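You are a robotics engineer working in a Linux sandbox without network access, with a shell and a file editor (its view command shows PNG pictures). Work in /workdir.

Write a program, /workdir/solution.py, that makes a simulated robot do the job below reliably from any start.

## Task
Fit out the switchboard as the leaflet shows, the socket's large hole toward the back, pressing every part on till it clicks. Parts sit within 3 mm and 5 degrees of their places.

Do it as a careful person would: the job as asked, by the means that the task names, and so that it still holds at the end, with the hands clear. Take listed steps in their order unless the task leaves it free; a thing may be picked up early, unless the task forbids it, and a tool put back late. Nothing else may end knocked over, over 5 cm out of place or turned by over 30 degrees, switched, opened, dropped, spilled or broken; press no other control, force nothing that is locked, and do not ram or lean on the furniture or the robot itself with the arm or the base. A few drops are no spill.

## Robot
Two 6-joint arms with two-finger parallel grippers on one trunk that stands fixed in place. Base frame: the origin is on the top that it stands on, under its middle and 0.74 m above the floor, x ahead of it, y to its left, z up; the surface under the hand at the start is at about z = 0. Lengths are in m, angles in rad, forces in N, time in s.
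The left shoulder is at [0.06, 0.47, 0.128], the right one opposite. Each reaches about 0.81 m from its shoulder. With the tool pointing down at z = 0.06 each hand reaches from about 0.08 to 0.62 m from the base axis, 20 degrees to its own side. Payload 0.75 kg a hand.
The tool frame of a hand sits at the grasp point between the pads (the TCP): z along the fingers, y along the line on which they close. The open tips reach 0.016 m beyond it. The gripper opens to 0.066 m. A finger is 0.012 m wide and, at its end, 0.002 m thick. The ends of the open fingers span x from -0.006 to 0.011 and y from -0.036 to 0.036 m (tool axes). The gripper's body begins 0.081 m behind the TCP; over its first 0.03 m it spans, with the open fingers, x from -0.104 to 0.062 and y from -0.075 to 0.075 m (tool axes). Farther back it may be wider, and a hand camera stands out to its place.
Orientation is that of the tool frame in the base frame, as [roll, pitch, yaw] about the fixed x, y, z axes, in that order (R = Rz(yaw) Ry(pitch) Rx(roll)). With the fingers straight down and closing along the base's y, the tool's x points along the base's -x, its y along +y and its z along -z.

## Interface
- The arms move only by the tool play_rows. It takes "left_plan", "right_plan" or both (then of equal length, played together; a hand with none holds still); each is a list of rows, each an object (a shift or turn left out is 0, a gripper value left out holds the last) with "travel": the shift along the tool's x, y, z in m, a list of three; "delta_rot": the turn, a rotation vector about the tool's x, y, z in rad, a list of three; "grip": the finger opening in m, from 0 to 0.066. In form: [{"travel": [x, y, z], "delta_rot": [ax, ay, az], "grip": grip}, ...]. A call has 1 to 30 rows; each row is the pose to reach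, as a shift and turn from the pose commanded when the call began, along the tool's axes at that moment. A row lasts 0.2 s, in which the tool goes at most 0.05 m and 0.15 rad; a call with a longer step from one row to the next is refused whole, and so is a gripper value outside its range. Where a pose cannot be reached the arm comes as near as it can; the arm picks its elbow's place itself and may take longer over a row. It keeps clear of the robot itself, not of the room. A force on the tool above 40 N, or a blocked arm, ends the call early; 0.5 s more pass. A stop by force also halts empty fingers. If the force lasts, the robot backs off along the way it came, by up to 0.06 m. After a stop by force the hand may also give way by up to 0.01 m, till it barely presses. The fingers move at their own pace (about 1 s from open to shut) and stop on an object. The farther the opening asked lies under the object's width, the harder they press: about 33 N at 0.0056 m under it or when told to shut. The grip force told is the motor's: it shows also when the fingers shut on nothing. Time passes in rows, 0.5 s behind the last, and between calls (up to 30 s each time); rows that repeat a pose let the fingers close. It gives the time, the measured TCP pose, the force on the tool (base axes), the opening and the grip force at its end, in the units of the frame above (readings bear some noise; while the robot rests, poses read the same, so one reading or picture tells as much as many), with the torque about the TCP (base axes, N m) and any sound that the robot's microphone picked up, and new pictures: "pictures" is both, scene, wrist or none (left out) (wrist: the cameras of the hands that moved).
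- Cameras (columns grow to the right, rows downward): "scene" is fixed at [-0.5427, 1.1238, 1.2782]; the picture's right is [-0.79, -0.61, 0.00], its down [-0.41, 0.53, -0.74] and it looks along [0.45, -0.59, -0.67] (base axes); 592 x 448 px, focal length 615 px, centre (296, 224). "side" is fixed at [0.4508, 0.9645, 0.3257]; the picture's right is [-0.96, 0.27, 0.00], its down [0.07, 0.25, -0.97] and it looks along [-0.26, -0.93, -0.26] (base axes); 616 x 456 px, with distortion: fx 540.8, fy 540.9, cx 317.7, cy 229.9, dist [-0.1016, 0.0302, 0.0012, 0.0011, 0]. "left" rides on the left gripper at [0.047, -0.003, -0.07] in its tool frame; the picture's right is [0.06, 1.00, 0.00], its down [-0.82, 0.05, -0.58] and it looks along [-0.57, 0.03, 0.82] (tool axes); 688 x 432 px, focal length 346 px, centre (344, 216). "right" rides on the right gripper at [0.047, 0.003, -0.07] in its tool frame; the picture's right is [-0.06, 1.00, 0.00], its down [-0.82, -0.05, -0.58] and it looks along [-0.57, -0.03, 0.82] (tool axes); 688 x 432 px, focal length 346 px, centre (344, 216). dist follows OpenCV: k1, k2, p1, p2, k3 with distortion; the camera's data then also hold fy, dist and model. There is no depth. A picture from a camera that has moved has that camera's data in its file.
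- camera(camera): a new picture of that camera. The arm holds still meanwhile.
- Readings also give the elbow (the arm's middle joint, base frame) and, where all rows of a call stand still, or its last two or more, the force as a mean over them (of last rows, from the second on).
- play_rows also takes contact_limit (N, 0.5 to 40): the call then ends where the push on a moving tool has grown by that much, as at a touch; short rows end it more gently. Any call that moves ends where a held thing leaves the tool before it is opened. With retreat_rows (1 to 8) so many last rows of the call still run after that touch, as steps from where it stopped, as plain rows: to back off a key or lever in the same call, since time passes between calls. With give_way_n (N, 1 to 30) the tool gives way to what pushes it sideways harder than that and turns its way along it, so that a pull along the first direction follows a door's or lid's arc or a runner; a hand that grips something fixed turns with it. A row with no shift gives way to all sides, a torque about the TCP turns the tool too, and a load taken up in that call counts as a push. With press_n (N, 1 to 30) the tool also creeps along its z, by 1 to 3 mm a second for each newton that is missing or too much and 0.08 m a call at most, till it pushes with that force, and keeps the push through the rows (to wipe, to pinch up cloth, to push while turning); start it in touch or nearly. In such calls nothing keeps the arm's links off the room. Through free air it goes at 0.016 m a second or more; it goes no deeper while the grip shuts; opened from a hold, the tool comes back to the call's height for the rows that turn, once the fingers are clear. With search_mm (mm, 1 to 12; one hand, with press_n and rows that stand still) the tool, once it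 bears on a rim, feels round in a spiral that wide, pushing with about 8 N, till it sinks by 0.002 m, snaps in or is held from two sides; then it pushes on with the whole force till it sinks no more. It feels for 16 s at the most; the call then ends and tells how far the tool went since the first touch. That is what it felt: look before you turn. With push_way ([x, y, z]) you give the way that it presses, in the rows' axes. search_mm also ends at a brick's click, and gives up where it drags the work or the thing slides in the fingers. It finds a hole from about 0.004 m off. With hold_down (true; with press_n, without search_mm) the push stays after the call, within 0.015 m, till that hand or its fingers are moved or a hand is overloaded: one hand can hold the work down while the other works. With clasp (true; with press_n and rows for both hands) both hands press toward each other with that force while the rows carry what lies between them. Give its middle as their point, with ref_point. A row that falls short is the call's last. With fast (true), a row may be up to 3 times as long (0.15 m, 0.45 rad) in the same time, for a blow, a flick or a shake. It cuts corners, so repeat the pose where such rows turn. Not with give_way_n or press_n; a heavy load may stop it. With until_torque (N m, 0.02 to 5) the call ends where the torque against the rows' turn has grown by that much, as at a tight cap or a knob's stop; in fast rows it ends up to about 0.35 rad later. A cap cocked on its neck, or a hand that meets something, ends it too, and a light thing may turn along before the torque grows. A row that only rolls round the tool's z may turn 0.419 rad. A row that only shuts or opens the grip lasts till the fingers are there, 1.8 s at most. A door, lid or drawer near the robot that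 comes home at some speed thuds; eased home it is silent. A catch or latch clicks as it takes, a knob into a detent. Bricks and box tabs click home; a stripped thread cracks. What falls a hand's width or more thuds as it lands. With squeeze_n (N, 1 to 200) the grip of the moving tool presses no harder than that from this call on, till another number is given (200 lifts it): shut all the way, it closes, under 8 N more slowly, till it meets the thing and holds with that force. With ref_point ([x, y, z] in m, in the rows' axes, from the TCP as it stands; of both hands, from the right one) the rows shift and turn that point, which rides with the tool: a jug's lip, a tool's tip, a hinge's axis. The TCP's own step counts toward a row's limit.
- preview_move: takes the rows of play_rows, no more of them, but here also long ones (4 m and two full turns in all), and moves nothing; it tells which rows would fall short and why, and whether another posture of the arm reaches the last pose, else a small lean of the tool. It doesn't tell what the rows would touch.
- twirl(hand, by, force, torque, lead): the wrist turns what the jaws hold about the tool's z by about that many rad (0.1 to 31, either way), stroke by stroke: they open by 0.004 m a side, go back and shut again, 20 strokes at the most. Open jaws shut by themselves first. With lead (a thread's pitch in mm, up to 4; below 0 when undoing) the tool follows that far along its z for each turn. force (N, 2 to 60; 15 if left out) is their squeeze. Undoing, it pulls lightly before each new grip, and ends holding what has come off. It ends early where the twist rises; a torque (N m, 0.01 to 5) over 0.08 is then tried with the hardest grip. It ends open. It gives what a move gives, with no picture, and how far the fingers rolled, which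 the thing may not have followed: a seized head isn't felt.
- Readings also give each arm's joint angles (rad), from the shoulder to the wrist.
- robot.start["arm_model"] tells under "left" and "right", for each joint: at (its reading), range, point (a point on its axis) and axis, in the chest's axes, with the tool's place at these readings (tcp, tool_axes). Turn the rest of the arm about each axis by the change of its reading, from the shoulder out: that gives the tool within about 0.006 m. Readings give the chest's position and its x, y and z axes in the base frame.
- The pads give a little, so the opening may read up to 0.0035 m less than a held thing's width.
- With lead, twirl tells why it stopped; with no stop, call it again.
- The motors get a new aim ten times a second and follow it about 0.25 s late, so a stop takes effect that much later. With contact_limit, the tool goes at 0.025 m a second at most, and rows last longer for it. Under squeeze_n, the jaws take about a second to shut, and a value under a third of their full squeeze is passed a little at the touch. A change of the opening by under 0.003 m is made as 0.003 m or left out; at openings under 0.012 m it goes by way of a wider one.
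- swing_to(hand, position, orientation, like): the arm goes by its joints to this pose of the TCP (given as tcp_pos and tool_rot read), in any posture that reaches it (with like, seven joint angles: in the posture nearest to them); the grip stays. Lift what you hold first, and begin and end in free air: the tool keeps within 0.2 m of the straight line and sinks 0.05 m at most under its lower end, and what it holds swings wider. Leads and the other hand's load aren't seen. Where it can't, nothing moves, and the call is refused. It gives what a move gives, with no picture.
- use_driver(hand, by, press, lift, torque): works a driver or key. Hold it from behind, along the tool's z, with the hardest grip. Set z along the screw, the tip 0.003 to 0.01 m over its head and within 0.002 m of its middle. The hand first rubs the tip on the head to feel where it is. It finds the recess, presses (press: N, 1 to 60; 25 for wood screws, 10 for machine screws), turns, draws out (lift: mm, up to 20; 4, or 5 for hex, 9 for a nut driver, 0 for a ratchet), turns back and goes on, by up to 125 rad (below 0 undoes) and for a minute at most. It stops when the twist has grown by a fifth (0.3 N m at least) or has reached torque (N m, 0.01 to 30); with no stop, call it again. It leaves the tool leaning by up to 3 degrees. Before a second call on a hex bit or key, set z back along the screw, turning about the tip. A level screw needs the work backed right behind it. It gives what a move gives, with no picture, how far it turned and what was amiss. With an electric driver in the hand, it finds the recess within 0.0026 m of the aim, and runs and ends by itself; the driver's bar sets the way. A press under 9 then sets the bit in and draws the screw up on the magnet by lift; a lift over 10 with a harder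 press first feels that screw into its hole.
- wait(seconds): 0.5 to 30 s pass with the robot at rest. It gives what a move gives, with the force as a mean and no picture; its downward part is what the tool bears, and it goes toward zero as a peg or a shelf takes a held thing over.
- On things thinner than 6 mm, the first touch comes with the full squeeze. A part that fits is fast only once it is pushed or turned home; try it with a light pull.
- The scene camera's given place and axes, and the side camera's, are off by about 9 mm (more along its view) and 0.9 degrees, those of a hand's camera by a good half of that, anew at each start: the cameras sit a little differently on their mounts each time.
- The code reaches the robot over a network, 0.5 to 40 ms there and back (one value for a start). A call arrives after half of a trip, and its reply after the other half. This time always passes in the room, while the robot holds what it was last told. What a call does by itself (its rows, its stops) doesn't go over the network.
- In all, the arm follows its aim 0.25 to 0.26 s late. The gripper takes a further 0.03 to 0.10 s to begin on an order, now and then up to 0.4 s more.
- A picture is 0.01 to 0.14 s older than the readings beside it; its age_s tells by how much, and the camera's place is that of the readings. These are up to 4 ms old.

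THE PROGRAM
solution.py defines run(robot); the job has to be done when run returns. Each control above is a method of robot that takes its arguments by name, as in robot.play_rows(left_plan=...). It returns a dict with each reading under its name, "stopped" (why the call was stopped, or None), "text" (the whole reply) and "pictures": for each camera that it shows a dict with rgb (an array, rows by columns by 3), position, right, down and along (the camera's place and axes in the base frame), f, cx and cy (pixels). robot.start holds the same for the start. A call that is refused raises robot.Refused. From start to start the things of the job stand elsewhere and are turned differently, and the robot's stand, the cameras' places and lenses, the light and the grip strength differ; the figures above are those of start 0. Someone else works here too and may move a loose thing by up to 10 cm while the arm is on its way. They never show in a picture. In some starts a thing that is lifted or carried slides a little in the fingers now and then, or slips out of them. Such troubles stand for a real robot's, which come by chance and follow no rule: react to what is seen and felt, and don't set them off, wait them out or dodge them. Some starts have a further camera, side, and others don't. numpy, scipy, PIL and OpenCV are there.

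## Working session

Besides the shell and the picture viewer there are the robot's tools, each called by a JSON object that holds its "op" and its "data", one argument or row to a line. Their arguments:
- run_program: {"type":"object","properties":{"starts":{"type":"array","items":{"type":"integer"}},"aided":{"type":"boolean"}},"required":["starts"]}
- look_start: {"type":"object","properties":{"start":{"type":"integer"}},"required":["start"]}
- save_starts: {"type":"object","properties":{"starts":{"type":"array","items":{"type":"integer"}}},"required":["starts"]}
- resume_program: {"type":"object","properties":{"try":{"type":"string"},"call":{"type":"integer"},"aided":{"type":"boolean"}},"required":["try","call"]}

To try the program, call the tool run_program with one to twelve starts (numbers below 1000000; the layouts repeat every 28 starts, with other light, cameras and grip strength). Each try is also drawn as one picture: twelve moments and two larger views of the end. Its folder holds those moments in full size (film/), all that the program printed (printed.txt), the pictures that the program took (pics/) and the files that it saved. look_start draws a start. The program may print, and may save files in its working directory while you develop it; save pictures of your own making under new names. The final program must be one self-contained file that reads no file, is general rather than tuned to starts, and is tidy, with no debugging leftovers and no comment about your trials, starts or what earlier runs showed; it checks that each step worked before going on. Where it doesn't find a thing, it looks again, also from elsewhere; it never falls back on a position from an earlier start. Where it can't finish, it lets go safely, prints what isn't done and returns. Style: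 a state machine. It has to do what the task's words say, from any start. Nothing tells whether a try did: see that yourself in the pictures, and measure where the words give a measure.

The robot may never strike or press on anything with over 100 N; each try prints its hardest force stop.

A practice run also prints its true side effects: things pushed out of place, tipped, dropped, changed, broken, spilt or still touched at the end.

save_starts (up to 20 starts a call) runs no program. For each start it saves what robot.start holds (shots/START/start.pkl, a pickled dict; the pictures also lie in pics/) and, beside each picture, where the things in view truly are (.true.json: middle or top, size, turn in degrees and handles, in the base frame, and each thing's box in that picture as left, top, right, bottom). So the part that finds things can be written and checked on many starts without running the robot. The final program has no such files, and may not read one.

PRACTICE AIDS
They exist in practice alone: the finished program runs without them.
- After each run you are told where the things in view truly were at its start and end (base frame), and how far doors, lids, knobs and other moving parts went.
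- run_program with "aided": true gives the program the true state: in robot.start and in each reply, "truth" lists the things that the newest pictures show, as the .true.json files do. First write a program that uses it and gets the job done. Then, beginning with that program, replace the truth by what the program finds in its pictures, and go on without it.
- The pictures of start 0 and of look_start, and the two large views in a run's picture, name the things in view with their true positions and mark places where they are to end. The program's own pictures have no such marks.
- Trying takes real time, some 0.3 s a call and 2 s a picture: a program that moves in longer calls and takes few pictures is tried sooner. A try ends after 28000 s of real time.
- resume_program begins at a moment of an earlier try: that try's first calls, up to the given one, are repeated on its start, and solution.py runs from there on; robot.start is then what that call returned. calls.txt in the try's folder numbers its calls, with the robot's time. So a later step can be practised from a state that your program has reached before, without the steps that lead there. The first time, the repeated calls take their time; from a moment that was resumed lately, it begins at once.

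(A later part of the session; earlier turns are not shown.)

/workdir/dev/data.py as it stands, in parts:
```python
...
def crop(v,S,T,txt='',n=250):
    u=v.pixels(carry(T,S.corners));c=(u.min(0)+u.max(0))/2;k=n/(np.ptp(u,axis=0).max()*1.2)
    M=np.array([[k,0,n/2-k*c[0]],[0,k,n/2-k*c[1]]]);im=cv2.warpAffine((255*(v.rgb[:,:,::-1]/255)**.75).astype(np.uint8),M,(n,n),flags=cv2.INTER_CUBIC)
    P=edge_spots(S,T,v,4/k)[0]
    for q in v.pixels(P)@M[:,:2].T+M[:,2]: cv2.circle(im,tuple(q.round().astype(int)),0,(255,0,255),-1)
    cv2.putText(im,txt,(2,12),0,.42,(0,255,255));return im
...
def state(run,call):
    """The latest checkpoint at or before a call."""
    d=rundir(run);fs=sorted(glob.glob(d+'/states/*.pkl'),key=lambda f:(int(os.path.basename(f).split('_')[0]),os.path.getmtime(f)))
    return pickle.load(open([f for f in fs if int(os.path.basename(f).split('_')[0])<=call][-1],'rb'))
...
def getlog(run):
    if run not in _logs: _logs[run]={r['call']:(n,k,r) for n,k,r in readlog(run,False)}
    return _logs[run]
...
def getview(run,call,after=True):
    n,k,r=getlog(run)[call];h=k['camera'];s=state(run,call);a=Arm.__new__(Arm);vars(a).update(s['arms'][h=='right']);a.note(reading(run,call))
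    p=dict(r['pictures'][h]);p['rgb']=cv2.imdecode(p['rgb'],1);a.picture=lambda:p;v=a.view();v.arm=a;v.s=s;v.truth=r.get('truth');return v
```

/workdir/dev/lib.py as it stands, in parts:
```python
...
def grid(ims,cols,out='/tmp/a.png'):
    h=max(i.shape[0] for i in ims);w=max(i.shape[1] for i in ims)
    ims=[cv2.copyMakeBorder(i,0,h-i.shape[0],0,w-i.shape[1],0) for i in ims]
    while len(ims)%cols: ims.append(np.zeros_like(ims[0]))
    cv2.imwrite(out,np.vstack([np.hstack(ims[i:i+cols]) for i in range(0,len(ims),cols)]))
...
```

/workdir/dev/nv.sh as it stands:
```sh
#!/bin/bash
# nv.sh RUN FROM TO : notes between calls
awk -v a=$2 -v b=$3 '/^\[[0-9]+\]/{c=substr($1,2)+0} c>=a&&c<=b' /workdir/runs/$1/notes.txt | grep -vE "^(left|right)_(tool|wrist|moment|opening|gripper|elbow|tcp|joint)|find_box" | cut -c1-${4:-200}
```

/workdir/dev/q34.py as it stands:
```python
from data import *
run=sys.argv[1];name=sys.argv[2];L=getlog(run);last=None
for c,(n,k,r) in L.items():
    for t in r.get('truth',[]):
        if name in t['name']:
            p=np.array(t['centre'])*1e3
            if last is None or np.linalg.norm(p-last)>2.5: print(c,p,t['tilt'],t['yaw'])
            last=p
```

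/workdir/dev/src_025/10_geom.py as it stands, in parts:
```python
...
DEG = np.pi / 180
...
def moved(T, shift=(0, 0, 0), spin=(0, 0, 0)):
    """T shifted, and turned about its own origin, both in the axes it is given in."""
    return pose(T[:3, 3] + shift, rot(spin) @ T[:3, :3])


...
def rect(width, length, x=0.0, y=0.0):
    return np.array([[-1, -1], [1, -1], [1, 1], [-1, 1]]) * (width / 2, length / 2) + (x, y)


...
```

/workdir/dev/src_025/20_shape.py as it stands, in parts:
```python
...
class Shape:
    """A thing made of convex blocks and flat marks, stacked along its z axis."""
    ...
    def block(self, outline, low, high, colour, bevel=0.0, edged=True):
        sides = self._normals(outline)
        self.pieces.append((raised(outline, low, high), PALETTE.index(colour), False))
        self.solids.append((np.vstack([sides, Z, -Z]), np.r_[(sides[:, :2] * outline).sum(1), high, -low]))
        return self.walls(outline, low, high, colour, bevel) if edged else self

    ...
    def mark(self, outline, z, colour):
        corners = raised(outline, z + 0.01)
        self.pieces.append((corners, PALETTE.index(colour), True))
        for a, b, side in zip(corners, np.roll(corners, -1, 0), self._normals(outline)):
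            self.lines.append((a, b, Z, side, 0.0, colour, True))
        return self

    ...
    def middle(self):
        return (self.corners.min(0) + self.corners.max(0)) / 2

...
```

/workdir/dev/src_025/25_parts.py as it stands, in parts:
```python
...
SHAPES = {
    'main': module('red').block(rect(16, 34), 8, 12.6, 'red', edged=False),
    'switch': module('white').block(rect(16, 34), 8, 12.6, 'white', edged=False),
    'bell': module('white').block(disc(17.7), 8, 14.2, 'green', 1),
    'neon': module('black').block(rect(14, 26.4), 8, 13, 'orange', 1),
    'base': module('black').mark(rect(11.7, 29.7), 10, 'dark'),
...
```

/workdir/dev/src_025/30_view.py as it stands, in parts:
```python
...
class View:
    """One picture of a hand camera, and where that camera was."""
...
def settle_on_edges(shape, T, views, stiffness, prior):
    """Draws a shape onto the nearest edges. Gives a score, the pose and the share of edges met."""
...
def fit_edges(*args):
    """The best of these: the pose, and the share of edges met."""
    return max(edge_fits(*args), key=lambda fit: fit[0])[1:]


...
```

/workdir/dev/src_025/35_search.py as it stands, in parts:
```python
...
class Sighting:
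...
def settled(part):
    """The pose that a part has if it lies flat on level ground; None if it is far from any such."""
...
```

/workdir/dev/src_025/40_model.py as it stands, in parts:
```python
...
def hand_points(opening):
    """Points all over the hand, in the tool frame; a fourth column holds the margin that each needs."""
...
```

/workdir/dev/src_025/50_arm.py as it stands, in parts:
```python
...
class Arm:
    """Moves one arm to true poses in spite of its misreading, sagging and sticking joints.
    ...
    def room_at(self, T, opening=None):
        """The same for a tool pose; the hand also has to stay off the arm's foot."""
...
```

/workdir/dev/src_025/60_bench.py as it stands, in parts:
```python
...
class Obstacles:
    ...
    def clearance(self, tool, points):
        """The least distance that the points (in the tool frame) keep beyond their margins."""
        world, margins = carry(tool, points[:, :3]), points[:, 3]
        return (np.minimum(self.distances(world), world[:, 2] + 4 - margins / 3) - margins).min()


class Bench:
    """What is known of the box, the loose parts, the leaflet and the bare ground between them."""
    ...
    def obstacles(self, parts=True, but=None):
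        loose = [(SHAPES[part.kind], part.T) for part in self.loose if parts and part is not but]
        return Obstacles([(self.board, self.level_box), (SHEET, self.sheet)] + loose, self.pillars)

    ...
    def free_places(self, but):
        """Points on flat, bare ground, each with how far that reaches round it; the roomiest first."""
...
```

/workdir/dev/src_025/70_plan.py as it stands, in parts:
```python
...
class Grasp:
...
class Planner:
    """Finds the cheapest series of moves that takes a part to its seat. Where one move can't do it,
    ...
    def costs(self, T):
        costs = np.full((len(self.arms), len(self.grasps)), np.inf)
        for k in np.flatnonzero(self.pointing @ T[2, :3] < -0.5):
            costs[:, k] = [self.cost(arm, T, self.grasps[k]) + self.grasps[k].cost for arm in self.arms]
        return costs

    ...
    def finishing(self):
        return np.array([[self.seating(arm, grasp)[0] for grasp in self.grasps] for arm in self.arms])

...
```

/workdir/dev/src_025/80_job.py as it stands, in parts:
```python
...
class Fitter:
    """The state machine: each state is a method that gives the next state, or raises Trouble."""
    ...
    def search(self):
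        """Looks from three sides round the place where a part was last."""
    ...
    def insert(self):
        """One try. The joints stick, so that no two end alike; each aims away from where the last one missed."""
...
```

```bash
cd /workdir/dev; ./nv.sh 026_start51 352 385 300| grep -vE "   box|hold|push|near|RECOVER|CHOOSE"; ./nv.sh 026_start51 629 650 300| grep -vE "   box|hold|push|near|RECOVER|CHOOSE"; cat > q42.py <<'E'
from data import *
def load(run,call):
    d=state(run,call);f=Fitter.__new__(Fitter);vars(f).update(d['f']);f.arms=[]
    for v in d['arms']: a=Arm.__new__(Arm);vars(a).update(v);f.arms.append(a)
    f.arm=f.arms[d['arm']];f.bench=Bench([a.shoulder for a in f.arms]);vars(f.bench).update(d['bench']);f.bench.loose=[Sighting(**v) for v in d['loose']]
    f.part=f.bench.loose[d['index']] if d['index'] is not None else d['part'] and Sighting(**d['part']);f.grasp=d['grasp'] and Grasp(**d['grasp'])
    f.planner=f.part and Planner(f.bench,f.arms,f.part,f.step,f.shunned);return f
if __name__=='__main__':
    f=load(sys.argv[1],int(sys.argv[2]));P=f.planner
    print([(p.kind,p.middle.round(),round(p.share,2),round(p.met,2)) for p in f.bench.loose])
    print('here',P.costs(f.part.T).min(1),'finishing',P.finishing.min(1))
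E
python3 q42.py 026_start51 365; python3 q42.py 026_start51 643
```

```text
[352]    FORCED DROP switch 0.0 [275.1 -95.1 109.1] tilt 1
[352] TROUBLE dropped
[354]    LOST at [275.1 -95.1 109.1]
[354] == SEARCH 3 switch right t=692 wall=761
[362]    loose frame(351,-280 t1 0.56) frame(388,360 t2 0.58) socket(323,243 t7 0.82) regulator(178,-270 t8 0.71) switch(248,328 t88 0.69) switch(348,158 t12 0.85) switch(404,-146 t84 0.81) bell(253,-188 t4 0.69) switch(271,-141 t180 0.71) carrier(253,153 t3 0.57) knob(161,-375 t15 0.25)
[362] == INSPECT 3 switch right t=0 wall=780
[365]    examine switch t77 2505 0.50; knob t90 5712 0.51; knob t108 8071 0.54; switch t94 8633 0.66; knob t104 8558 0.58; switch t98 13361 0.66; switch t112 16914 0.69; switch t180 62040 0.79;
[365]    close switch [ 271.1 -139.4   20.9] tilt 180 share 0.76 met 0.79 | true switch [-1.1 -1.6 -0.9] t180 y165
[365] == PLAN 3 switch right t=0 wall=788
[365] TROUBLE no grip on the switch leads to its place
[367] == INSPECT 3 switch right t=728 wall=803
[370]    examine knob t90 5731 0.51; knob t100 8718 0.61; switch t94 9950 0.66; switch t102 13242 0.76; switch t112 16374 0.73; switch t180 60792 0.79; switch t175 51923 0.91;
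[370]    close switch [ 271.  -139.4   20.8] tilt 180 share 0.73 met 0.79 | true switch [-1.  -1.6 -0.8] t180 y165
[370] == PLAN 3 switch right t=0 wall=807
[370] TROUBLE no grip on the switch leads to its place
[372] == INSPECT 3 switch right t=743 wall=825
[376]    examine switch t85 30019 0.54; switch t84 82190 0.79; socket t79 40113 0.58; bell t91 40217 0.67; bell t84 56555 0.75;
[376]    close switch [250.5 328.8  15.1] tilt 84 share 0.86 met 0.79 | true switch [1.5 0.2 1.9] t84 y-130
[376] == PLAN 3 switch left t=0 wall=834
[376]    plan cost 21.3 (here 2.8, direct inf)
[377] == PICK 3 switch left t=763 wall=848
[379]    second look [ 0.4  1.1  1.2  2.2 -1.1 -0.1] 0.95
[382]    at grasp [-0.5  0.2 -0.3  0.1  0.2  0.1] 59.0
[383]    width 43.9 45.0
[384] == CARRY 3 switch left t=774 wall=858
[385] == SET_DOWN 3 switch left t=0 wall=860
[629]    FORCED DROP switch 0.0 [ 389.1 -147.7   76. ] tilt 77
[629] == CARRY 7 switch right t=1193 wall=1355
[629] TROUBLE the switch has left the fingers
[631]    LOST at [ 389.1 -147.7   76. ]
[631] == SEARCH 7 switch right t=1196 wall=1358
[640]    loose frame(351,-280 t1 0.56) frame(388,360 t2 0.58) bell(253,-188 t4 0.69) switch(268,-140 t171 0.61) switch(375,-147 t163 0.64) knob(163,-374 t19 0.73) carrier(251,152 t11 0.59)
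[640] == INSPECT 7 switch right t=0 wall=1374
[643]    examine switch t77 3377 0.61; knob t90 5604 0.50; knob t99 9370 0.63; switch t98 10774 0.71; switch t95 8763 0.69; switch t107 14493 0.68; switch t180 64961 0.86;
[643]    close switch [ 271.3 -139.4   17.7] tilt 180 share 0.76 met 0.86 | true switch [-1.3 -1.6  2.3] t180 y165
[643] == PLAN 7 switch right t=0 wall=1381
[643] TROUBLE no grip on the switch leads to its place
[645] == INSPECT 7 switch right t=1236 wall=1397
[648]    examine knob t90 6021 0.51; knob t107 9048 0.56; knob t104 9004 0.59; switch t98 14063 0.66; switch t109 16282 0.71; switch t180 62032 0.79; switch t174 53956 0.91;
[648]    close switch [ 271.1 -139.6   20.8] tilt 180 share 0.73 met 0.79 | true switch [-1.1 -1.4 -0.8] t180 y165
[648] == PLAN 7 switch right t=0 wall=1400
[648] TROUBLE no grip on the switch leads to its place
[650] == INSPECT 7 switch right t=1249 wall=1416
[('frame', array([ 352., -281.,    7.]), np.float64(0.56), 0.0), ('frame', array([388., 360.,   8.]), np.float64(0.58), 0.0), ('socket', array([323., 244.,  16.]), np.float64(0.82), 0.0), ('regulator', array([ 178., -270.,   20.]), np.float64(0.71), 0.0), ('switch', array([248., 329.,  14.]), np.float64(0.69), 0.0), ('switch', array([348., 159.,  17.]), np.float64(0.85), 0.0), ('switch', array([ 404., -147.,   14.]), np.float64(0.81), 0.0), ('bell', array([ 253., -188.,   18.]), np.float64(0.69), 0.0), ('carrier', array([253., 154.,  14.]), np.float64(0.57), 0.0), ('knob', array([ 162., -376.,   11.]), np.float64(0.25), 0.0), ('switch', array([ 271., -139.,   21.]), np.float64(0.76), np.float64(0.79))]
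here [5.56 3.26] finishing [3.11 3.07]
[('frame', array([ 352., -281.,    7.]), np.float64(0.56), 0.0), ('frame', array([388., 360.,   8.]), np.float64(0.58), 0.0), ('bell', array([ 253., -188.,   18.]), np.float64(0.69), 0.0), ('switch', array([ 376., -147.,   17.]), np.float64(0.64), 0.0), ('knob', array([ 163., -374.,   11.]), np.float64(0.73), 0.0), ('carrier', array([251., 153.,  14.]), np.float64(0.59), 0.0), ('switch', array([ 271., -139.,   18.]), np.float64(0.76), np.float64(0.86))]
here [5.96 3.56] finishing [2.82 2.79]
```

```bash
cd /workdir/dev; cat > q43.py <<'E'
from q42 import *
f=load(sys.argv[1],int(sys.argv[2]));P=f.planner;T=f.part.T
here=P.costs(T);poses,onward,rest=P.stages
print(len(poses),np.isfinite(rest).sum(),[(p.round(),round(r)) for p,r in f.bench.free_places(f.part)])
for k,g in enumerate(P.grasps):
    tool=T@g.T;lean=np.arccos(-tool[2,2])/DEG
    if lean<57 and (np.isfinite(onward[:,k]).any() or lean>40):
        print(k,'w%.0f'%g.width,'pitch %.0f'%(np.arccos(-g.T[2,2])/DEG),'lean %.0f'%lean,'clear %.1f'%P.obstacles.clearance(tool,hand_points(g.width+6)),'room',['%.2f'%a.room_at(tool,g.width+6) for a in f.arms],here[:,k].round(1),onward[:,k].round(1))
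E
python3 q43.py 026_start51 365
```

```text
336 336 [(array([105, 150,   0]), 110), (array([105, 215,   0]), 110), (array([120,  85,   0]), 95), (array([130, -50,   0]), 85), (array([130,  20,   0]), 81), (array([  95, -220,    0]), 65), (array([160, 250,   0]), 60), (array([ 160, -190,    0]), 57), (array([ 160, -110,    0]), 56), (array([165, 175,   0]), 55), (array([ 265, -340,    6]), 50), (array([ 265, -275,    6]), 50), (array([255, 250,   6]), 40), (array([ 320, -160,    6]), 40)]
6 w45 pitch 135 lean 45 clear -9.0 room ['0.25', '0.78'] [inf inf] [37.1 37. ]
7 w45 pitch 128 lean 53 clear -17.6 room ['0.29', '0.81'] [inf inf] [35.9 36. ]
41 w45 pitch 128 lean 52 clear -9.3 room ['-1.00', '0.56'] [inf inf] [inf inf]
42 w45 pitch 135 lean 45 clear -1.4 room ['-1.00', '0.60'] [ inf 10.7] [inf inf]
54 w45 pitch 135 lean 45 clear -4.9 room ['-1.00', '0.63'] [inf inf] [inf inf]
55 w45 pitch 128 lean 52 clear -17.6 room ['-1.00', '0.60'] [inf inf] [inf inf]
89 w45 pitch 128 lean 53 clear -10.8 room ['0.28', '0.62'] [inf inf] [36.1 35.8]
90 w45 pitch 135 lean 45 clear -5.9 room ['0.25', '0.73'] [inf inf] [inf inf]
102 w22 pitch 135 lean 45 clear -18.2 room ['0.38', '0.25'] [inf inf] [inf inf]
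103 w22 pitch 128 lean 53 clear -22.2 room ['0.34', '0.10'] [inf inf] [inf inf]
137 w22 pitch 128 lean 52 clear -6.4 room ['-1.00', '-0.34'] [inf inf] [inf inf]
138 w22 pitch 135 lean 45 clear -4.5 room ['-1.00', '-0.04'] [inf inf] [inf inf]
150 w22 pitch 135 lean 45 clear -11.5 room ['-1.00', '-0.07'] [inf inf] [inf inf]
151 w22 pitch 128 lean 52 clear -17.5 room ['-1.00', '-0.36'] [inf inf] [inf inf]
185 w22 pitch 128 lean 53 clear -21.2 room ['0.34', '0.06'] [inf inf] [inf inf]
186 w22 pitch 135 lean 45 clear -19.1 room ['0.38', '0.05'] [inf inf] [inf inf]
```

```bash
cd /workdir/dev; grep -n "STOP\|FORCED" ../runs/026_start46/notes.txt | cut -c1-200; grep -n "no carrier" -A0 ../runs/026_start46/printed.txt; ./nv.sh 026_start46 690 790 260| grep -vE "   box|push|near|RECOVER|CHOOSE"; python3 q34.py 026_start46 carrier
```

```text
83:[132]    FORCED DROP base 0.0 [ 259.8 -232.4   89.9] tilt 0
245:[330]    FORCED DROP socket 0.0 [265.4 211.8 103. ] tilt 1
295:[387]    FORCED DROP switch 0.0 [299.9 263.  111.1] tilt 1
405:[532]    FORCED DROP switch 0.0 [ 173.8 -115.    85.9] tilt 0
543:[719]    STOP stopped in row 2 (left hand): the force on the tool passed its limit at 42 N (the readings are from after the stop); the commanded pose is now the measured one t: 1181.3
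565:[732]    STOP stopped in row 2 (left hand): the force on the tool passed its limit at 41 N (the readings are from after the stop); the commanded pose is now the measured one t: 1205.3
588:[747]    STOP stopped in row 1 (left hand): the force on the tool passed its limit at 40 N (the readings are from after the stop); the commanded pose is now the measured one t: 1232.9
619:[774]    FORCED DROP carrier 0.0 [317.7 201.5  92.2] tilt 0
666:[830]    FORCED DROP frame 0.0 [ 367.3 -242.    84.2] tilt 0
6:step 12: no carrier is in sight
[709]    sheet [480.  10.] -4.000000000000001 0.4732113
[709]    loose frame(357,-284 t4 0.50) frame(378,392 t0 0.64) carrier(167,434 t102 0.54)
[709] == INSPECT 11 carrier left t=0 wall=1367
[712]    examine carrier t29 1554 0.49; carrier t90 34721 0.98;
[712]    close carrier [166.9 432.7   6.9] tilt 90 share 0.74 met 0.98 | true carrier [1.1 0.3 1.1] t90 y168
[712] == PLAN 11 carrier left t=0 wall=1372
[712]    plan cost 29.2 (here 11.0, direct inf)
[713] == PICK 11 carrier left t=1174 wall=1387
[715]    second look [-1.   0.  -3.9  0.5  0.5 -0.1] 0.85
[719]    STOP stopped in row 2 (left hand): the force on the tool passed its limit at 42 N (the readings are from after the stop); the commanded pose is now the measured one t: 1181.3
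[719] TROUBLE the left arm was stopped
[721] == INSPECT 11 carrier left t=1184 wall=1395
[724]    examine carrier t18 2567 0.47; carrier t90 39359 0.83; carrier t99 34318 0.89;
[724]    close carrier [166.9 431.9   8.5] tilt 90 share 0.55 met 0.83 | true carrier [ 1.1  1.1 -0.5] t90 y168
[724] == PLAN 11 carrier left t=0 wall=1398
[724]    plan cost 34.1 (here 15.9, direct inf)
[725] == PICK 11 carrier left t=1198 wall=1415
[727]    second look [-1.   0.6 -5.8  0.6  0.4 -0.2] 0.83
[732]    STOP stopped in row 2 (left hand): the force on the tool passed its limit at 41 N (the readings are from after the stop); the commanded pose is now the measured one t: 1205.3
[732] TROUBLE the left arm was stopped
[734] == INSPECT 11 carrier left t=1208 wall=1423
[737]    examine carrier t90 34022 0.97;
[737]    close carrier [166.7 432.6   7. ] tilt 90 share 0.73 met 0.97 | true carrier [1.3 0.4 1. ] t90 y168
[737] == PLAN 11 carrier left t=0 wall=1427
[737]    plan cost 39.5 (here 21.4, direct inf)
[738] == PICK 11 carrier left t=1223 wall=1443
[740]    second look [-1.   0.  -4.3  0.8  0.3 -0.3] 0.86
[746]    at grasp [ 1.6 -0.9  2.9 -0.9 -0.1 -0.5] 40.0
[747]    STOP stopped in row 1 (left hand): the force on the tool passed its limit at 40 N (the readings are from after the stop); the commanded pose is now the measured one t: 1232.9
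left_mean force: [10.78, -2.72, 36.09]
[747] TROUBLE the left arm was stopped
[749] == CARRY 11 carrier left t=1236 wall=1455
[750]    hold [-0.3 -0.3 -2.2 -0.  -0.   0.1] 0.91 | true carrier [1.6 0.3 3.5] t89 y156
[750] == SET_DOWN 11 carrier left t=0 wall=1456
[753]    hold [-0.1 -0.6 -0.5 -0.  -7.9  0.1] 0.68 | true carrier [ 0.7 -1.  -0.6] t1 y29
[755]    put down [ 0.5  0.2 -0.1 -0.  -0.1  0.1] [0.6 2.3 8.8]
[759] == INSPECT 11 carrier left t=1251 wall=1475
[762]    examine carrier t91 2073 0.52; carrier t0 41040 0.99;
[762]    close carrier [308.6 221.1  16.3] tilt 0 share 0.79 met 0.99 | true carrier [-1.6 -1.1  0.7] t0 y29
[762] == PLAN 11 carrier left t=0 wall=1481
[762]    plan cost 2.5 (here 0.5, direct 2.5)
[763] == PICK 11 carrier left t=1260 wall=1482
[765]    second look [ 0.2  0.6  0.1  0.  -0.1  0. ] 0.99
[768]    at grasp [-1.4  0.2 -1.   0.2 -0.   0.1] 48.0
[769]    width 32.9 34.0
[770] == CARRY 11 carrier left t=1271 wall=1492
[771]    hold [-0.2  0.  -0.1  0.  -0.  -0.1] 0.96 | true carrier [-1.9 -1.6  0. ] t0 y29
[771] == ALIGN 11 carrier left t=0 wall=1493
[774]    FORCED DROP carrier 0.0 [317.7 201.5  92.2] tilt 0
[774] TROUBLE dropped
[776]    LOST at [317.7 201.5  92.2]
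[776] == SEARCH 11 carrier left t=1278 wall=1499
[784]    loose frame(357,-284 t4 0.50) frame(378,392 t0 0.64) carrier(316,202 t4 0.67)
[784] == INSPECT 11 carrier left t=0 wall=1514
[787]    examine carrier t90 3454 0.57; carrier t79 3354 0.46; carrier t66 9937 0.63; carrier t51 13717 0.69; carrier t0 38901 0.99;
[787]    close carrier [317.  200.6  15.7] tilt 0 share 0.70 met 0.99 | true carrier [-2.  -0.6  1.3] t0 y14
[787] == PLAN 11 carrier left t=0 wall=1518
[787]    plan cost 2.4 (here 0.5, direct 2.4)
[788] == PICK 11 carrier left t=1305 wall=1519
[790]    second look [-0.1  1.   1.   0.  -0.1  0. ] 0.99
0 [203. 393.   8.] 90 177.0
380 [186. 412.   8.] 90 176.0
381 [168. 433.   8.] 90 168.0
747 [167. 430.   8.] 90 141.0
748 [202. 428.  48.] 89 156.0
751 [305. 220.  61.] 1 29.0
754 [305. 221.  23.] 7 29.0
755 [306. 220.  17.] 7 29.0
770 [308. 220.  67.] 0 29.0
772 [315. 200.  76.] 0 14.0
773 [315. 200.  17.] 0 14.0
796 [316. 199.  67.] 0 13.0
798 [330.  40.  93.] 1 -90.0
801 [329.  41.  72.] 1 -90.0
803 [331.  41.  67.] 1 -90.0
804 [331.  42.  61.] 1 -90.0
805 [331.  41.  57.] 0 -90.0
808 [331.  41.  51.] 1 -90.0
```

```bash
cd /workdir/dev; cat > q44.py <<'E'
import re,glob,numpy as np,collections
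S=collections.defaultdict(list)
num=lambda s:np.array(list(map(float,s.split())))
for d in sorted(glob.glob('/workdir/runs/02[3-6]*')):
    cur=None
    for l in open(d+'/notes.txt'):
        m=re.search(r'close (\w+) \[(.*?)\] tilt (\d+).*true (\w+) \[(.*?)\] t(\d+)',l)
        if m: cur=(m[1],num(m[2]),int(m[3]),num(m[5]),int(m[6])) if m[1]==m[4] and np.linalg.norm(num(m[5]))<20 else None
        m=re.search(r'second look \[(.*?)\] ([\d.]+)',l)
        if m and cur and float(m[2])>.6:
            g=num(m[1]);S[cur[0],'up' if cur[4]<30 else 'lie'].append((-cur[3][2],g[2]-cur[3][2]));cur=None
for k,v in sorted(S.items()):
    v=np.array(v);print(k,len(v),'close %.1f+-%.1f [%.1f %.1f]'%(v[:,0].mean(),v[:,0].std(),v[:,0].min(),v[:,0].max()),' second %.1f+-%.1f [%.1f %.1f]'%(v[:,1].mean(),v[:,1].std(),v[:,1].min(),v[:,1].max()))
E
python3 q44.py; python3 - <<'E'
import sys;sys.path.insert(0,'/workdir/dev')
from data import *
ims=[]
for run,cs in (('026_start46',(712,715,727,740)),('024_start4',(446,448,458,461))):
  for c in cs:
    v=getview(run,c);s=state(run,c);T=s['part']['T'];S=SHAPES['carrier']
    T2,met=fit_edges(S,T,[v],(3,3,2,3,3,3));ims.append(crop(v,S,T2,'%d dz%.1f'%(c,(T2-T)[2,3]),400))
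grid(ims,4)
E
```

```text
('base', 'lie') 6 close -1.7+-1.1 [-3.6 -0.7]  second -1.5+-0.6 [-2.5 -0.4]
('base', 'up') 45 close -1.1+-0.7 [-3.3 0.7]  second -0.8+-0.6 [-2.3 1.5]
('bell', 'lie') 7 close -0.5+-0.7 [-1.9 0.2]  second -0.2+-0.7 [-1.1 0.7]
('bell', 'up') 33 close 0.1+-0.6 [-1.4 1.7]  second -0.0+-0.8 [-1.9 2.3]
('carrier', 'lie') 19 close -3.7+-2.7 [-9.2 0.5]  second -3.5+-3.2 [-10.0 1.5]
('carrier', 'up') 32 close -1.1+-0.5 [-2.2 0.1]  second -0.7+-0.4 [-1.4 0.5]
('frame', 'up') 64 close -1.2+-1.0 [-5.2 1.3]  second -0.9+-0.6 [-3.1 1.1]
('knob', 'up') 34 close -0.1+-1.2 [-2.1 4.1]  second -0.6+-1.0 [-3.1 1.8]
('main', 'lie') 34 close -1.0+-1.7 [-9.5 1.3]  second -0.5+-1.0 [-3.5 1.2]
('main', 'up') 39 close -0.3+-0.8 [-1.9 1.1]  second -0.3+-0.8 [-2.4 1.9]
('neon', 'lie') 2 close -0.8+-0.8 [-1.6 0.0]  second -1.0+-0.2 [-1.1 -0.8]
('neon', 'up') 42 close -1.2+-0.5 [-2.3 0.3]  second -0.6+-0.6 [-1.5 1.3]
('regulator', 'lie') 4 close 0.3+-0.3 [-0.1 0.6]  second -0.1+-0.4 [-0.6 0.5]
('regulator', 'up') 62 close -0.2+-1.0 [-3.3 2.5]  second -0.4+-1.0 [-2.6 2.7]
('socket', 'up') 42 close 0.4+-0.4 [-0.3 1.4]  second -0.0+-0.6 [-1.1 1.8]
('switch', 'lie') 95 close -0.5+-0.9 [-4.7 1.6]  second -0.1+-0.9 [-3.0 2.6]
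('switch', 'up') 159 close 0.5+-2.4 [-3.1 19.3]  second 0.5+-2.3 [-3.1 19.6]
```

View /tmp/a.png

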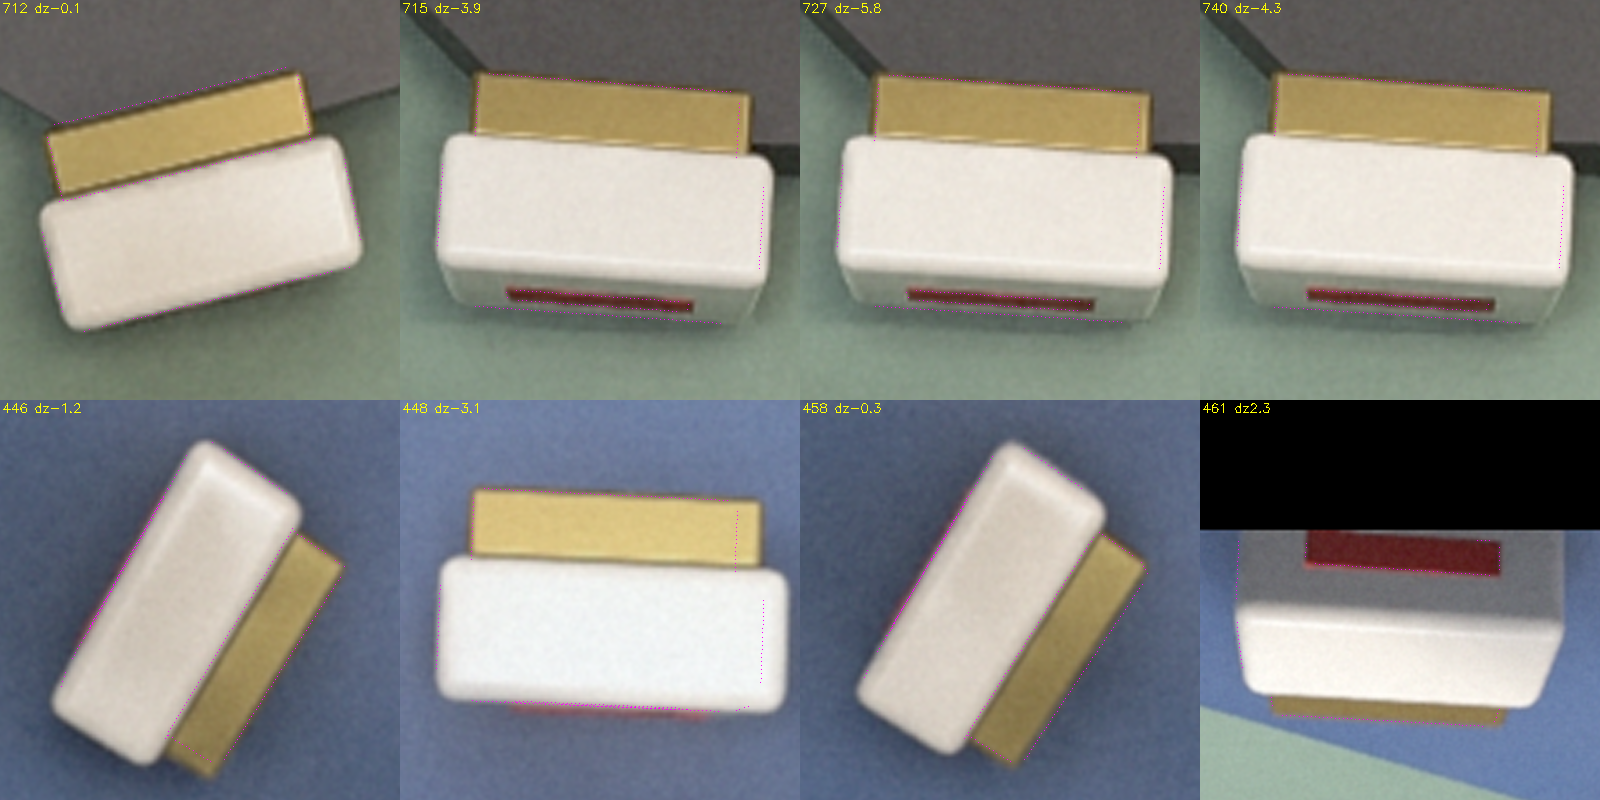

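```bash
cd /workdir/dev; cat src/20_shape.py; sed -n '/^def edge_spots/,$p' src/30_view.py
```

```text
# ---------------------------------------------------------------- models

# Colours as (log red/green, log blue/green, log green): mean, and spread.
COLOURS = {
    'table': ((-0.165, -0.13, 4.85), (0.035, 0.04, 0.33)),
    'board': ((-0.165, 0.27, 4.45), (0.05, 0.06, 0.30)),
    'white': ((0.02, -0.05, 5.25), (0.04, 0.045, 0.28)),
    'ivory': ((0.035, -0.13, 5.25), (0.04, 0.05, 0.28)),
    'grey': ((0.0, 0.0, 4.95), (0.035, 0.035, 0.22)),
    'steel': ((0.0, 0.0, 4.85), (0.04, 0.05, 0.38)),
    'chrome': ((0.0, 0.02, 5.1), (0.05, 0.06, 0.45)),
    'black': ((-0.02, 0.02, 3.70), (0.055, 0.085, 0.40)),
    'dark': ((-0.02, 0.02, 3.50), (0.06, 0.09, 0.35)),
    'red': ((0.88, -0.07, 4.20), (0.22, 0.08, 0.35)),
    'orange': ((0.50, -0.70, 4.75), (0.12, 0.24, 0.30)),
    'gold': ((0.16, -0.45, 4.80), (0.045, 0.12, 0.42)),
    'yellow': ((0.15, -1.10, 5.05), (0.05, 0.24, 0.28)),
    'green': ((-0.68, -0.44, 4.85), (0.19, 0.10, 0.32)),
    'wood': ((0.19, -0.13, 4.30), (0.08, 0.08, 0.28)),
}
PALETTE = list(COLOURS)


class Shape:
    """A thing made of convex blocks and flat marks, stacked along its z axis."""

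    def __init__(self):
        self.pieces = []   # corners, colour, whether it is a flat mark
        self.solids = []   # face normals, face offsets
        self.lines = []    # two ends, the two faces' normals, bevel, colour, whether flat

    def block(self, outline, low, high, colour, bevel=0.0, edged=True):
        sides = self._normals(outline)
        self.pieces.append((raised(outline, low, high), PALETTE.index(colour), False))
        self.solids.append((np.vstack([sides, Z, -Z]), np.r_[(sides[:, :2] * outline).sum(1), high, -low]))
        return self.walls(outline, low, high, colour, bevel) if edged else self

    def walls(self, outline, low, high, colour, bevel=0.0):
        """The edges of a block, or of a hole if the outline runs clockwise."""
        sides = self._normals(outline)
        before = np.roll(sides, 1, 0)
        mitre = (sides + before) / (1 + (sides * before).sum(1, keepdims=True))
        core = outline - bevel * mitre[:, :2]
        lower, upper = raised(core, low + bevel), raised(core, high - bevel)
        for i in range(len(core)):
            self.lines += [(upper[i - 1], upper[i], Z, before[i], bevel, colour, False),
                           (lower[i - 1], lower[i], -Z, before[i], bevel, colour, False),
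                           (lower[i], upper[i], before[i], sides[i], bevel, colour, False)]
        return self

    def mark(self, outline, z, colour):
        corners = raised(outline, z + 0.01)
        self.pieces.append((corners, PALETTE.index(colour), True))
        for a, b, side in zip(corners, np.roll(corners, -1, 0), self._normals(outline)):
            self.lines.append((a, b, Z, side, 0.0, colour, True))
        return self

    def add(self, other, shift):
        self.pieces += [(corners + shift, *rest) for corners, *rest in other.pieces]
        self.solids += [(normals, offsets + normals @ shift) for normals, offsets in other.solids]
        self.lines += [(a + shift, b + shift, *rest) for a, b, *rest in other.lines]

    @staticmethod
    def _normals(outline):
        d = np.roll(outline, -1, 0) - outline
        return unit(np.c_[d[:, 1], -d[:, 0], np.zeros(len(d))])

    @cached_property
    def edges(self):
        *geometry, colours, flat = zip(*self.lines)
        return [np.array(column) for column in (*geometry, [PALETTE.index(c) for c in colours], flat)]

    @cached_property
    def corners(self):
        return np.vstack([corners for corners, _, _ in self.pieces])

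    @cached_property
    def middle(self):
        return (self.corners.min(0) + self.corners.max(0)) / 2

    @cached_property
    def size(self):
        return np.ptp(self.corners, axis=0)

    @cached_property
    def bounds(self):
        """The lowest and highest corner of each block."""
        return [(corners.min(0), corners.max(0)) for corners, _, flat in self.pieces if not flat]

    def hides(self, points, eye):
        """Which points cannot be seen from the eye (both in the shape's frame)."""
        hidden = np.zeros(len(points), bool)
        for normals, offsets in self.solids:
            pace = (eye - points) @ normals.T
            reach = (offsets - 0.2 - points @ normals.T) / np.where(abs(pace) < 1e-9, 1e-9, pace)
            enter = np.where(pace < 0, reach, 0).max(1)
            hidden |= np.where(pace >= 0, reach, 1).min(1) > np.maximum(enter, 0)
        return hidden


def edge_spots(shape, T, view, pitch=3.0):
    """Spots on the outline and the marks that the view should show: their places, their edges'
    outward normals in the picture, and their colours."""
    a, b, face1, face2, bevel, colour, flat = shape.edges
    local = inv(view.camera) @ T
    eye = inv(local)[:3, 3]
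    front1, front2 = ((eye - a) * face1).sum(1) > 0, ((eye - a) * face2).sum(1) > 0
    length = np.linalg.norm(view.pixels(carry(T, a)) - view.pixels(carry(T, b)), axis=1)
    count = np.where(np.where(flat, front1, front1 != front2), np.clip(length // pitch, 1, 150), 0).astype(int)
    out = unit(np.cross(b - a, a - eye))
    out *= np.sign((out * (face2 + face1 * ~flat[:, None])).sum(1))[:, None]
    edge = np.repeat(np.arange(len(a)), count)
    along = (np.arange(len(edge)) - np.repeat(count.cumsum() - count, count) + 0.5) / count[edge]
    points = (a + bevel[:, None] * out)[edge] + (b - a)[edge] * along[:, None]
    pixels, normals = view.pixels(carry(T, points)), unit((out @ local[:3, :3].T)[edge, :2])
    keep = view.sees(pixels) & ((count[edge] < 5) | (np.minimum(along, 1 - along) * length[edge] > 2.5))
    for screen, place in view.screens:
        keep[keep] = ~screen.hides(carry(inv(place) @ T, points[keep]), carry(inv(place), view.camera[:3, 3]))
    if shape.pieces:
        keep[keep] = ~shape.hides(points[keep], eye)
        column, row = (pixels + 3 * normals)[keep].round().astype(int).T
        keep[keep] = view.paint(shape, T, 0, view.blind.shape[::-1])[row, column] != colour[edge[keep]]
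    return carry(T, points[keep]), normals[keep], colour[edge[keep]]


def explained(shape, T, view):
    """How many pixels of the picture's edges lie on the shape's visible edges, inner ones included."""
    a, b, face1, face2, bevel, _, flat = shape.edges
    eye = carry(inv(T), view.camera[:3, 3])
    front1, front2, bend = ((eye - a) * face1).sum(1) > 0, ((eye - a) * face2).sum(1) > 0, (face1 * face2).sum(1)
    front = np.where(flat, front1, (front1 != front2) | front1 & (bend < 0.5))
    out = unit(np.cross(b - a, a - eye))
    out *= np.sign((out * (face1 + face2)).sum(1))[:, None]
    out = np.where((front1 != front2)[:, None], out, unit(face1 + face2))
    count = (3 * np.linalg.norm(b - a, axis=1) + 1).astype(int) * front
    edge = np.repeat(np.arange(len(a)), count)
    core = a[edge] + (b - a)[edge] * ((np.arange(len(edge)) - (count.cumsum() - count)[edge] + 0.5) / count[edge])[:, None]
    visible = ~shape.hides(core + ((bevel / (1 + bend))[:, None] * (face1 + face2))[edge], eye)
    pixels = view.pixels(carry(T, (core + (bevel[:, None] * out)[edge])[visible]))
    columns, rows = pixels[view.sees(pixels)].round().astype(int).T
    drawn = np.zeros_like(view.blind)
    drawn[rows, columns] = 1
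    return (view.lines * cv2.dilate(drawn, np.ones((3, 3)))).sum()


def edge_evidence(shape, T, views, reach, pitch=3.0):
    """For each edge spot: how it moves across its edge as the shape moves; and, every half pixel
    across the edge, how steeply the picture changes and how well the colours there suit this edge."""
    steps = np.arange(-reach - 2, reach + 2.1, 0.5)
    evidence = [(np.zeros((0, 6)), *np.zeros((2, 0, len(steps) - 8)))]
    for view in views:
        points, normals, colours = edge_spots(shape, T, view, pitch)
        if not len(points):
            continue
        local = carry(inv(view.camera), points)
        way = np.c_[normals, -(normals * local[:, :2]).sum(1) / local[:, 2]] * view.focal / local[:, 2:]
        way = way @ view.camera[:3, :3].T
        line = (view.pixels(points)[:, None] + steps[:, None] * normals[:, None]).astype(np.float32)
        aside = (normals[:, None, ::-1] * (1, -1)).astype(np.float32)
        profile = sum(cv2.remap(view.rgb, line + k * aside, None, cv2.INTER_LINEAR, borderMode=cv2.BORDER_REPLICATE)
                      for k in (-1, 0, 1)) / 3
        slope = np.linalg.norm(profile[:, 5:-3] - profile[:, 3:-5], axis=2) / np.sqrt(profile[:, 4:-4].mean(2) / 100 + 0.2)
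        at = np.clip(line.round().astype(int), 0, np.array(view.blind.shape[::-1]) - 1)
        like = view.likeness[colours[:, None], at[..., 1], at[..., 0]]
        evidence.append((np.c_[way, np.cross(points - T[:3, 3], way)], slope, like[:, :-8] * (1 - 0.7 * like[:, 8:])))
    return [np.vstack(column) for column in zip(*evidence)]


def seek_edges(shape, T, views, stiffness, reach):
    """Poses near T at which most edge spots fall on edges, looked for by random tries; from one to
    the next, colour counts less."""
    motion, slope, like = edge_evidence(shape, T, views, reach, 5)
    if len(motion) < 8:
        return
    motion, slope, like = (column[::len(motion) // 150 + 1] for column in (motion, slope, like))
    random = np.random.default_rng(0)
    for trust in (0.9, 0.7, 0.4, 0.0):
        suits, best = slope / (slope + 12) * (1 - trust + trust * like), np.zeros((1, 6))
        for width in (reach / 2, reach / 5, reach / 10 + 0.5, 1.0):
            spread = np.linalg.cholesky(np.linalg.inv(stiffness + motion.T @ motion / len(motion) / width ** 2 * 3))
            tries = np.vstack([best, np.repeat(best, 1600 // len(best), 0) + random.normal(size=(1600, 6)) @ spread.T])
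            blur = 0.4 * width + 0.6
            soft = cv2.GaussianBlur(cv2.dilate(suits, np.ones((1, 2 * int(blur) + 1))), (4 * int(blur) + 1, 1), blur)
            at = np.clip((tries @ motion.T + reach) * 2 + 0.5, 0, 4 * reach).astype(int)
            scores = soft[np.arange(len(motion)), at].mean(1) - 0.004 * ((tries @ stiffness) * tries).sum(1)
            best = tries[np.argsort(-scores)[:20]]
        yield moved(T, best[0, :3], best[0, 3:])


def settle_on_edges(shape, T, views, stiffness, prior):
    """Draws a shape onto the nearest edges. Gives a score, the pose and the share of edges met."""
    steps = np.arange(-5, 5.1, 0.5)
    for spread in (2, 1.5, 1, 1):
        motion, slope, like = edge_evidence(shape, T, views, 6)
        if len(motion) < 12:
            return -1.0, prior, 0.0
        peaks = (slope[:, 2:-2] >= slope[:, 3:-1]) & (slope[:, 2:-2] > slope[:, 1:-3])
        score = peaks * (slope / (slope + 12) * (0.12 + like))[:, 2:-2] * np.exp(-0.5 * (steps / spread) ** 2)
        rows, best = np.arange(len(score)), score.argmax(1)
        before, peak, after = (slope[rows, best + k] for k in (0, 2, 4))
        offset = steps[best] + np.clip((before - after) / (2 * (before - 2 * peak + after) - 1e-6), -0.5, 0.5)
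        clear, step = (score.max(1) > 0.003) * peak ** 2 / (peak ** 2 + 64), np.zeros(6)
        for _ in range(4):
            weighted = motion.T * clear / (1 + ((offset - motion @ step) / (0.6 * spread)) ** 2)
            step = np.linalg.solve(stiffness + weighted @ motion, stiffness @ gap(T, prior) + weighted @ offset)
        T = moved(T, step[:3], step[3:])
    met, strayed = clear * (abs(offset - motion @ step) < 0.9), gap(prior, T)
    return np.mean(met * (0.6 + 0.4 * like[rows, best + 2])) - 0.004 * strayed @ stiffness @ strayed, T, met.mean()


def edge_fits(shape, T, views, leeway, reach=12, axes=np.eye(3)):
    """Ways to move a shape onto its edges in the views; they may be up to `reach` pixels away. The
    leeway (mm and degrees, in the given axes) holds it back."""
    scaled = np.kron(np.eye(2), axes) / (np.array(leeway) * (1, 1, 1, DEG, DEG, DEG))
    stiffness = scaled @ scaled.T
    starts = [T, *seek_edges(shape, T, views, stiffness, reach)]
    return [settle_on_edges(shape, start, views, stiffness, T) for start in starts]


def fit_edges(*args):
    """The best of these: the pose, and the share of edges met."""
    return max(edge_fits(*args), key=lambda fit: fit[0])[1:]


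class Window:
    """A shrunken part of a view in which painted shapes are compared with the colours seen."""

    def __init__(self, view, point, radius, pixels_per_mm=0.8, slide=np.inf):
        self.view, self.slide = view, slide
        per_mm = view.focal / max(carry(inv(view.camera), point)[2], 50)
        self.shrink = max(1, round(per_mm / pixels_per_mm))
        self.side = 2 * int(radius * per_mm * 1.15 / self.shrink)
        self.corner = (view.pixels(point) - self.side * self.shrink / 2).round()
        self.per_mm = per_mm / self.shrink
        self.seen = self._cut(1 - view.blind.astype(np.float32))
        self.ground = self._cut(view.ground)
        self.gains = {}

    def _cut(self, image):
        full = self.side * self.shrink
        part = cv2.warpAffine(image, np.c_[np.eye(2), -self.corner], (full, full), flags=cv2.INTER_NEAREST)
        return cv2.resize(part, (self.side, self.side), interpolation=cv2.INTER_AREA)

    def gain(self, colour):
        """What a pixel earns if it is painted this colour (0: if it borders on the shape)."""
        if colour not in self.gains:
            if colour:
                like = self._cut(self.view.likeness[colour])
                self.gains[colour] = (1.6 * like - 0.6 - 0.6 * self.ground) * self.seen
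            else:
                self.gains[colour] = 0.5 * (self.ground - 1) * self.seen
        return self.gains[colour]

    def match(self, shape, T):
        """Slides the painted shape over the window. Gives the score (mm2), its share of the best
        possible one, and the pose moved to where it fits."""
        view = self.view
        canvas = view.paint(shape, T, self.corner, (self.side, self.side), 1 / self.shrink)
        border = cv2.dilate(canvas, np.ones((5, 5))) > 0
        x, y, w, h = cv2.boundingRect(border.astype(np.uint8))
        if not w:
            return -np.inf, 0.0, T
        canvas, border = canvas[y:y + h, x:x + w], border[y:y + h, x:x + w]
        scores = sum(cv2.matchTemplate(self.gain(colour), ((canvas == colour) & border).astype(np.float32), cv2.TM_CCORR)
                     for colour in np.unique(canvas))
        middle = carry(T, shape.middle)
        centred = self.side / 2 - (view.pixels(middle) - self.corner) / self.shrink + (x, y)
        rows, columns = np.ogrid[:scores.shape[0], :scores.shape[1]]
        astray = np.hypot(columns - centred[0], rows - centred[1]) - self.slide * self.per_mm
        _, score, _, at = cv2.minMaxLoc(scores - 100 * np.maximum(astray, 0))
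        there = view.point_at(view.pixels(middle) + (np.array(at) - (x, y)) * self.shrink, middle[2])
        return score / self.per_mm ** 2, score / np.count_nonzero(canvas), moved(T, there - middle)
```

```bash
cd /workdir/dev; cat > q45.py <<'E'
from data import *
import re
V=[]
for d in sorted(glob.glob('/workdir/runs/02[3-6]*')):
    run=d[14:];cur=None
    for l in open(d+'/notes.txt'):
        m=re.search(r'^\[(\d+)\]\s+close carrier \[(.*?)\] tilt (\d+).*true carrier \[(.*?)\] t(\d+)',l)
        c=None
        if m:
            cur=None
            if m[5] in('90','0') and abs(int(m[3])-int(m[5]))<3 and (m[5]=='90' or sum(v[3]=='0' for v in V)<14): cur=(float(m[2].split()[2])+float(m[4].split()[2]),m[5]);c=int(m[1])
        m=re.search(r'^\[(\d+)\]\s+second look \[(.*?)\] ([\d.]+)',l)
        if m and cur and float(m[3])>.6: c=int(m[1])
        if c and getlog(run)[c][0]=='camera':
            v=getview(run,c);s=state(run,c) ;p=Sighting(**s['part'])
            if p.kind=='carrier':
                T=settled(p);T=moved(T,(v.camera[:3,3]-p.middle)*(cur[0]-p.middle[2])/(v.camera[2,3]-p.middle[2]));v.arm=v.s=None
                V.append((run+':%d'%c,v,T,cur[1]))
            if m: cur=None
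    _l=sys.modules['data']._logs;_l.clear()
print(len(V),[(v[0],v[3]) for v in V]);pickle.dump([(a,dict(rgb=v.rgb,cam=v.camera,lik=v.likeness,blind=v.blind,d={k:x for k,x in vars(v).items()}),T,t) for a,v,T,t in V],open('/tmp/car.pkl','wb'))
E
python3 q45.py; cat > q46.py <<'E'
from data import *
V=[]
for a,o,T,t in pickle.load(open('/tmp/car.pkl','rb')):
    v=View.__new__(View);vars(v).update(o['d']);V.append((a,v,T,t))
def mk(p): return (Shape().block(rect(p[0],p[1]),p[2],2,'gold').block(rect(p[3],p[4]),p[5],p[6],'white',p[7]).mark(rect(4,20),p[8],'red'))
def ev(p,free=False):
    S=mk(p);sc=np.array([1,1,.2 if not free else 3,.3*DEG,.3*DEG,3*DEG]);st=np.diag(1/sc**2);o=[]
    for a,v,T,t in V:
        s,T2,met=settle_on_edges(S,T,[v],st,T);s,T2,met=settle_on_edges(S,T2,[v],st,moved(T2,Z*(T-T2)[2,3]));o.append((s,met,(T2-T)[2,3],t=='90'))
    return np.array(o)
V=[(a,v,fit_edges(SHAPES['carrier'],T,[v],(3,3,.2,.3,.3,3))[0],t) for a,v,T,t in V]
p=np.array([10.4,28,-8,16,34,0,14,1.6,14.2]);best=ev(p)[:,0].mean();print(best)
def rep(p):
    o=ev(p,True)
    for k in (0,1): print(' ',k,o[o[:,3]==k].mean(0).round(2),o[o[:,3]==k].std(0).round(2))
rep(p)
for step in (.4,.4,.2,.2):
    for i in range(9):
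        for sg in (1,-1):
            q=p.copy();q[i]+=sg*step;s=ev(q)[:,0].mean()
            if s>best+3e-4: best,p=s,q;break
    print(p.round(2),best,flush=True)
rep(p)
E
python3 q46.py
```

```text
34 [('023_start18:573', '0'), ('023_start18:575', '0'), ('023_start19:728', '0'), ('023_start19:730', '0'), ('023_start22:577', '0'), ('023_start22:579', '0'), ('023_start22:655', '0'), ('023_start22:660', '0'), ('024_start10:785', '0'), ('024_start10:787', '0'), ('024_start12:469', '0'), ('024_start12:473', '0'), ('024_start13:540', '0'), ('024_start13:542', '0'), ('024_start21:660', '90'), ('024_start21:662', '90'), ('024_start21:678', '90'), ('024_start21:681', '90'), ('024_start4:446', '90'), ('024_start4:448', '90'), ('024_start4:458', '90'), ('024_start4:461', '90'), ('025_start28:539', '90'), ('025_start28:543', '90'), ('026_start46:712', '90'), ('026_start46:715', '90'), ('026_start46:724', '90'), ('026_start46:727', '90'), ('026_start46:737', '90'), ('026_start46:740', '90'), ('026_start54:1081', '90'), ('026_start54:1084', '90'), ('026_start54:1177', '90'), ('026_start54:1180', '90')]
0.7907244886012309
  0 [ 0.94  0.98 -0.59  0.  ] [0.04 0.02 0.29 0.  ]
  1 [ 0.71  0.81 -2.03  1.  ] [0.09 0.08 1.83 0.  ]
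[10.  28.  -7.6 16.  34.  -0.4 14.   1.6 14.2] 0.8345006837285647
[10.  28.4 -7.2 16.  34.  -0.4 14.   1.6 14.2] 0.8600978058838532
[10.2 28.4 -7.2 16.  34.  -0.2 14.   1.6 14.2] 0.8722693625435993
[10.4 28.4 -7.2 16.  34.  -0.2 14.   1.6 14.2] 0.873464178867032
  0 [ 0.95  0.98 -0.68  0.  ] [0.04 0.02 0.27 0.  ]
  1 [ 0.83  0.94 -1.58  1.  ] [0.07 0.04 1.72 0.  ]
```

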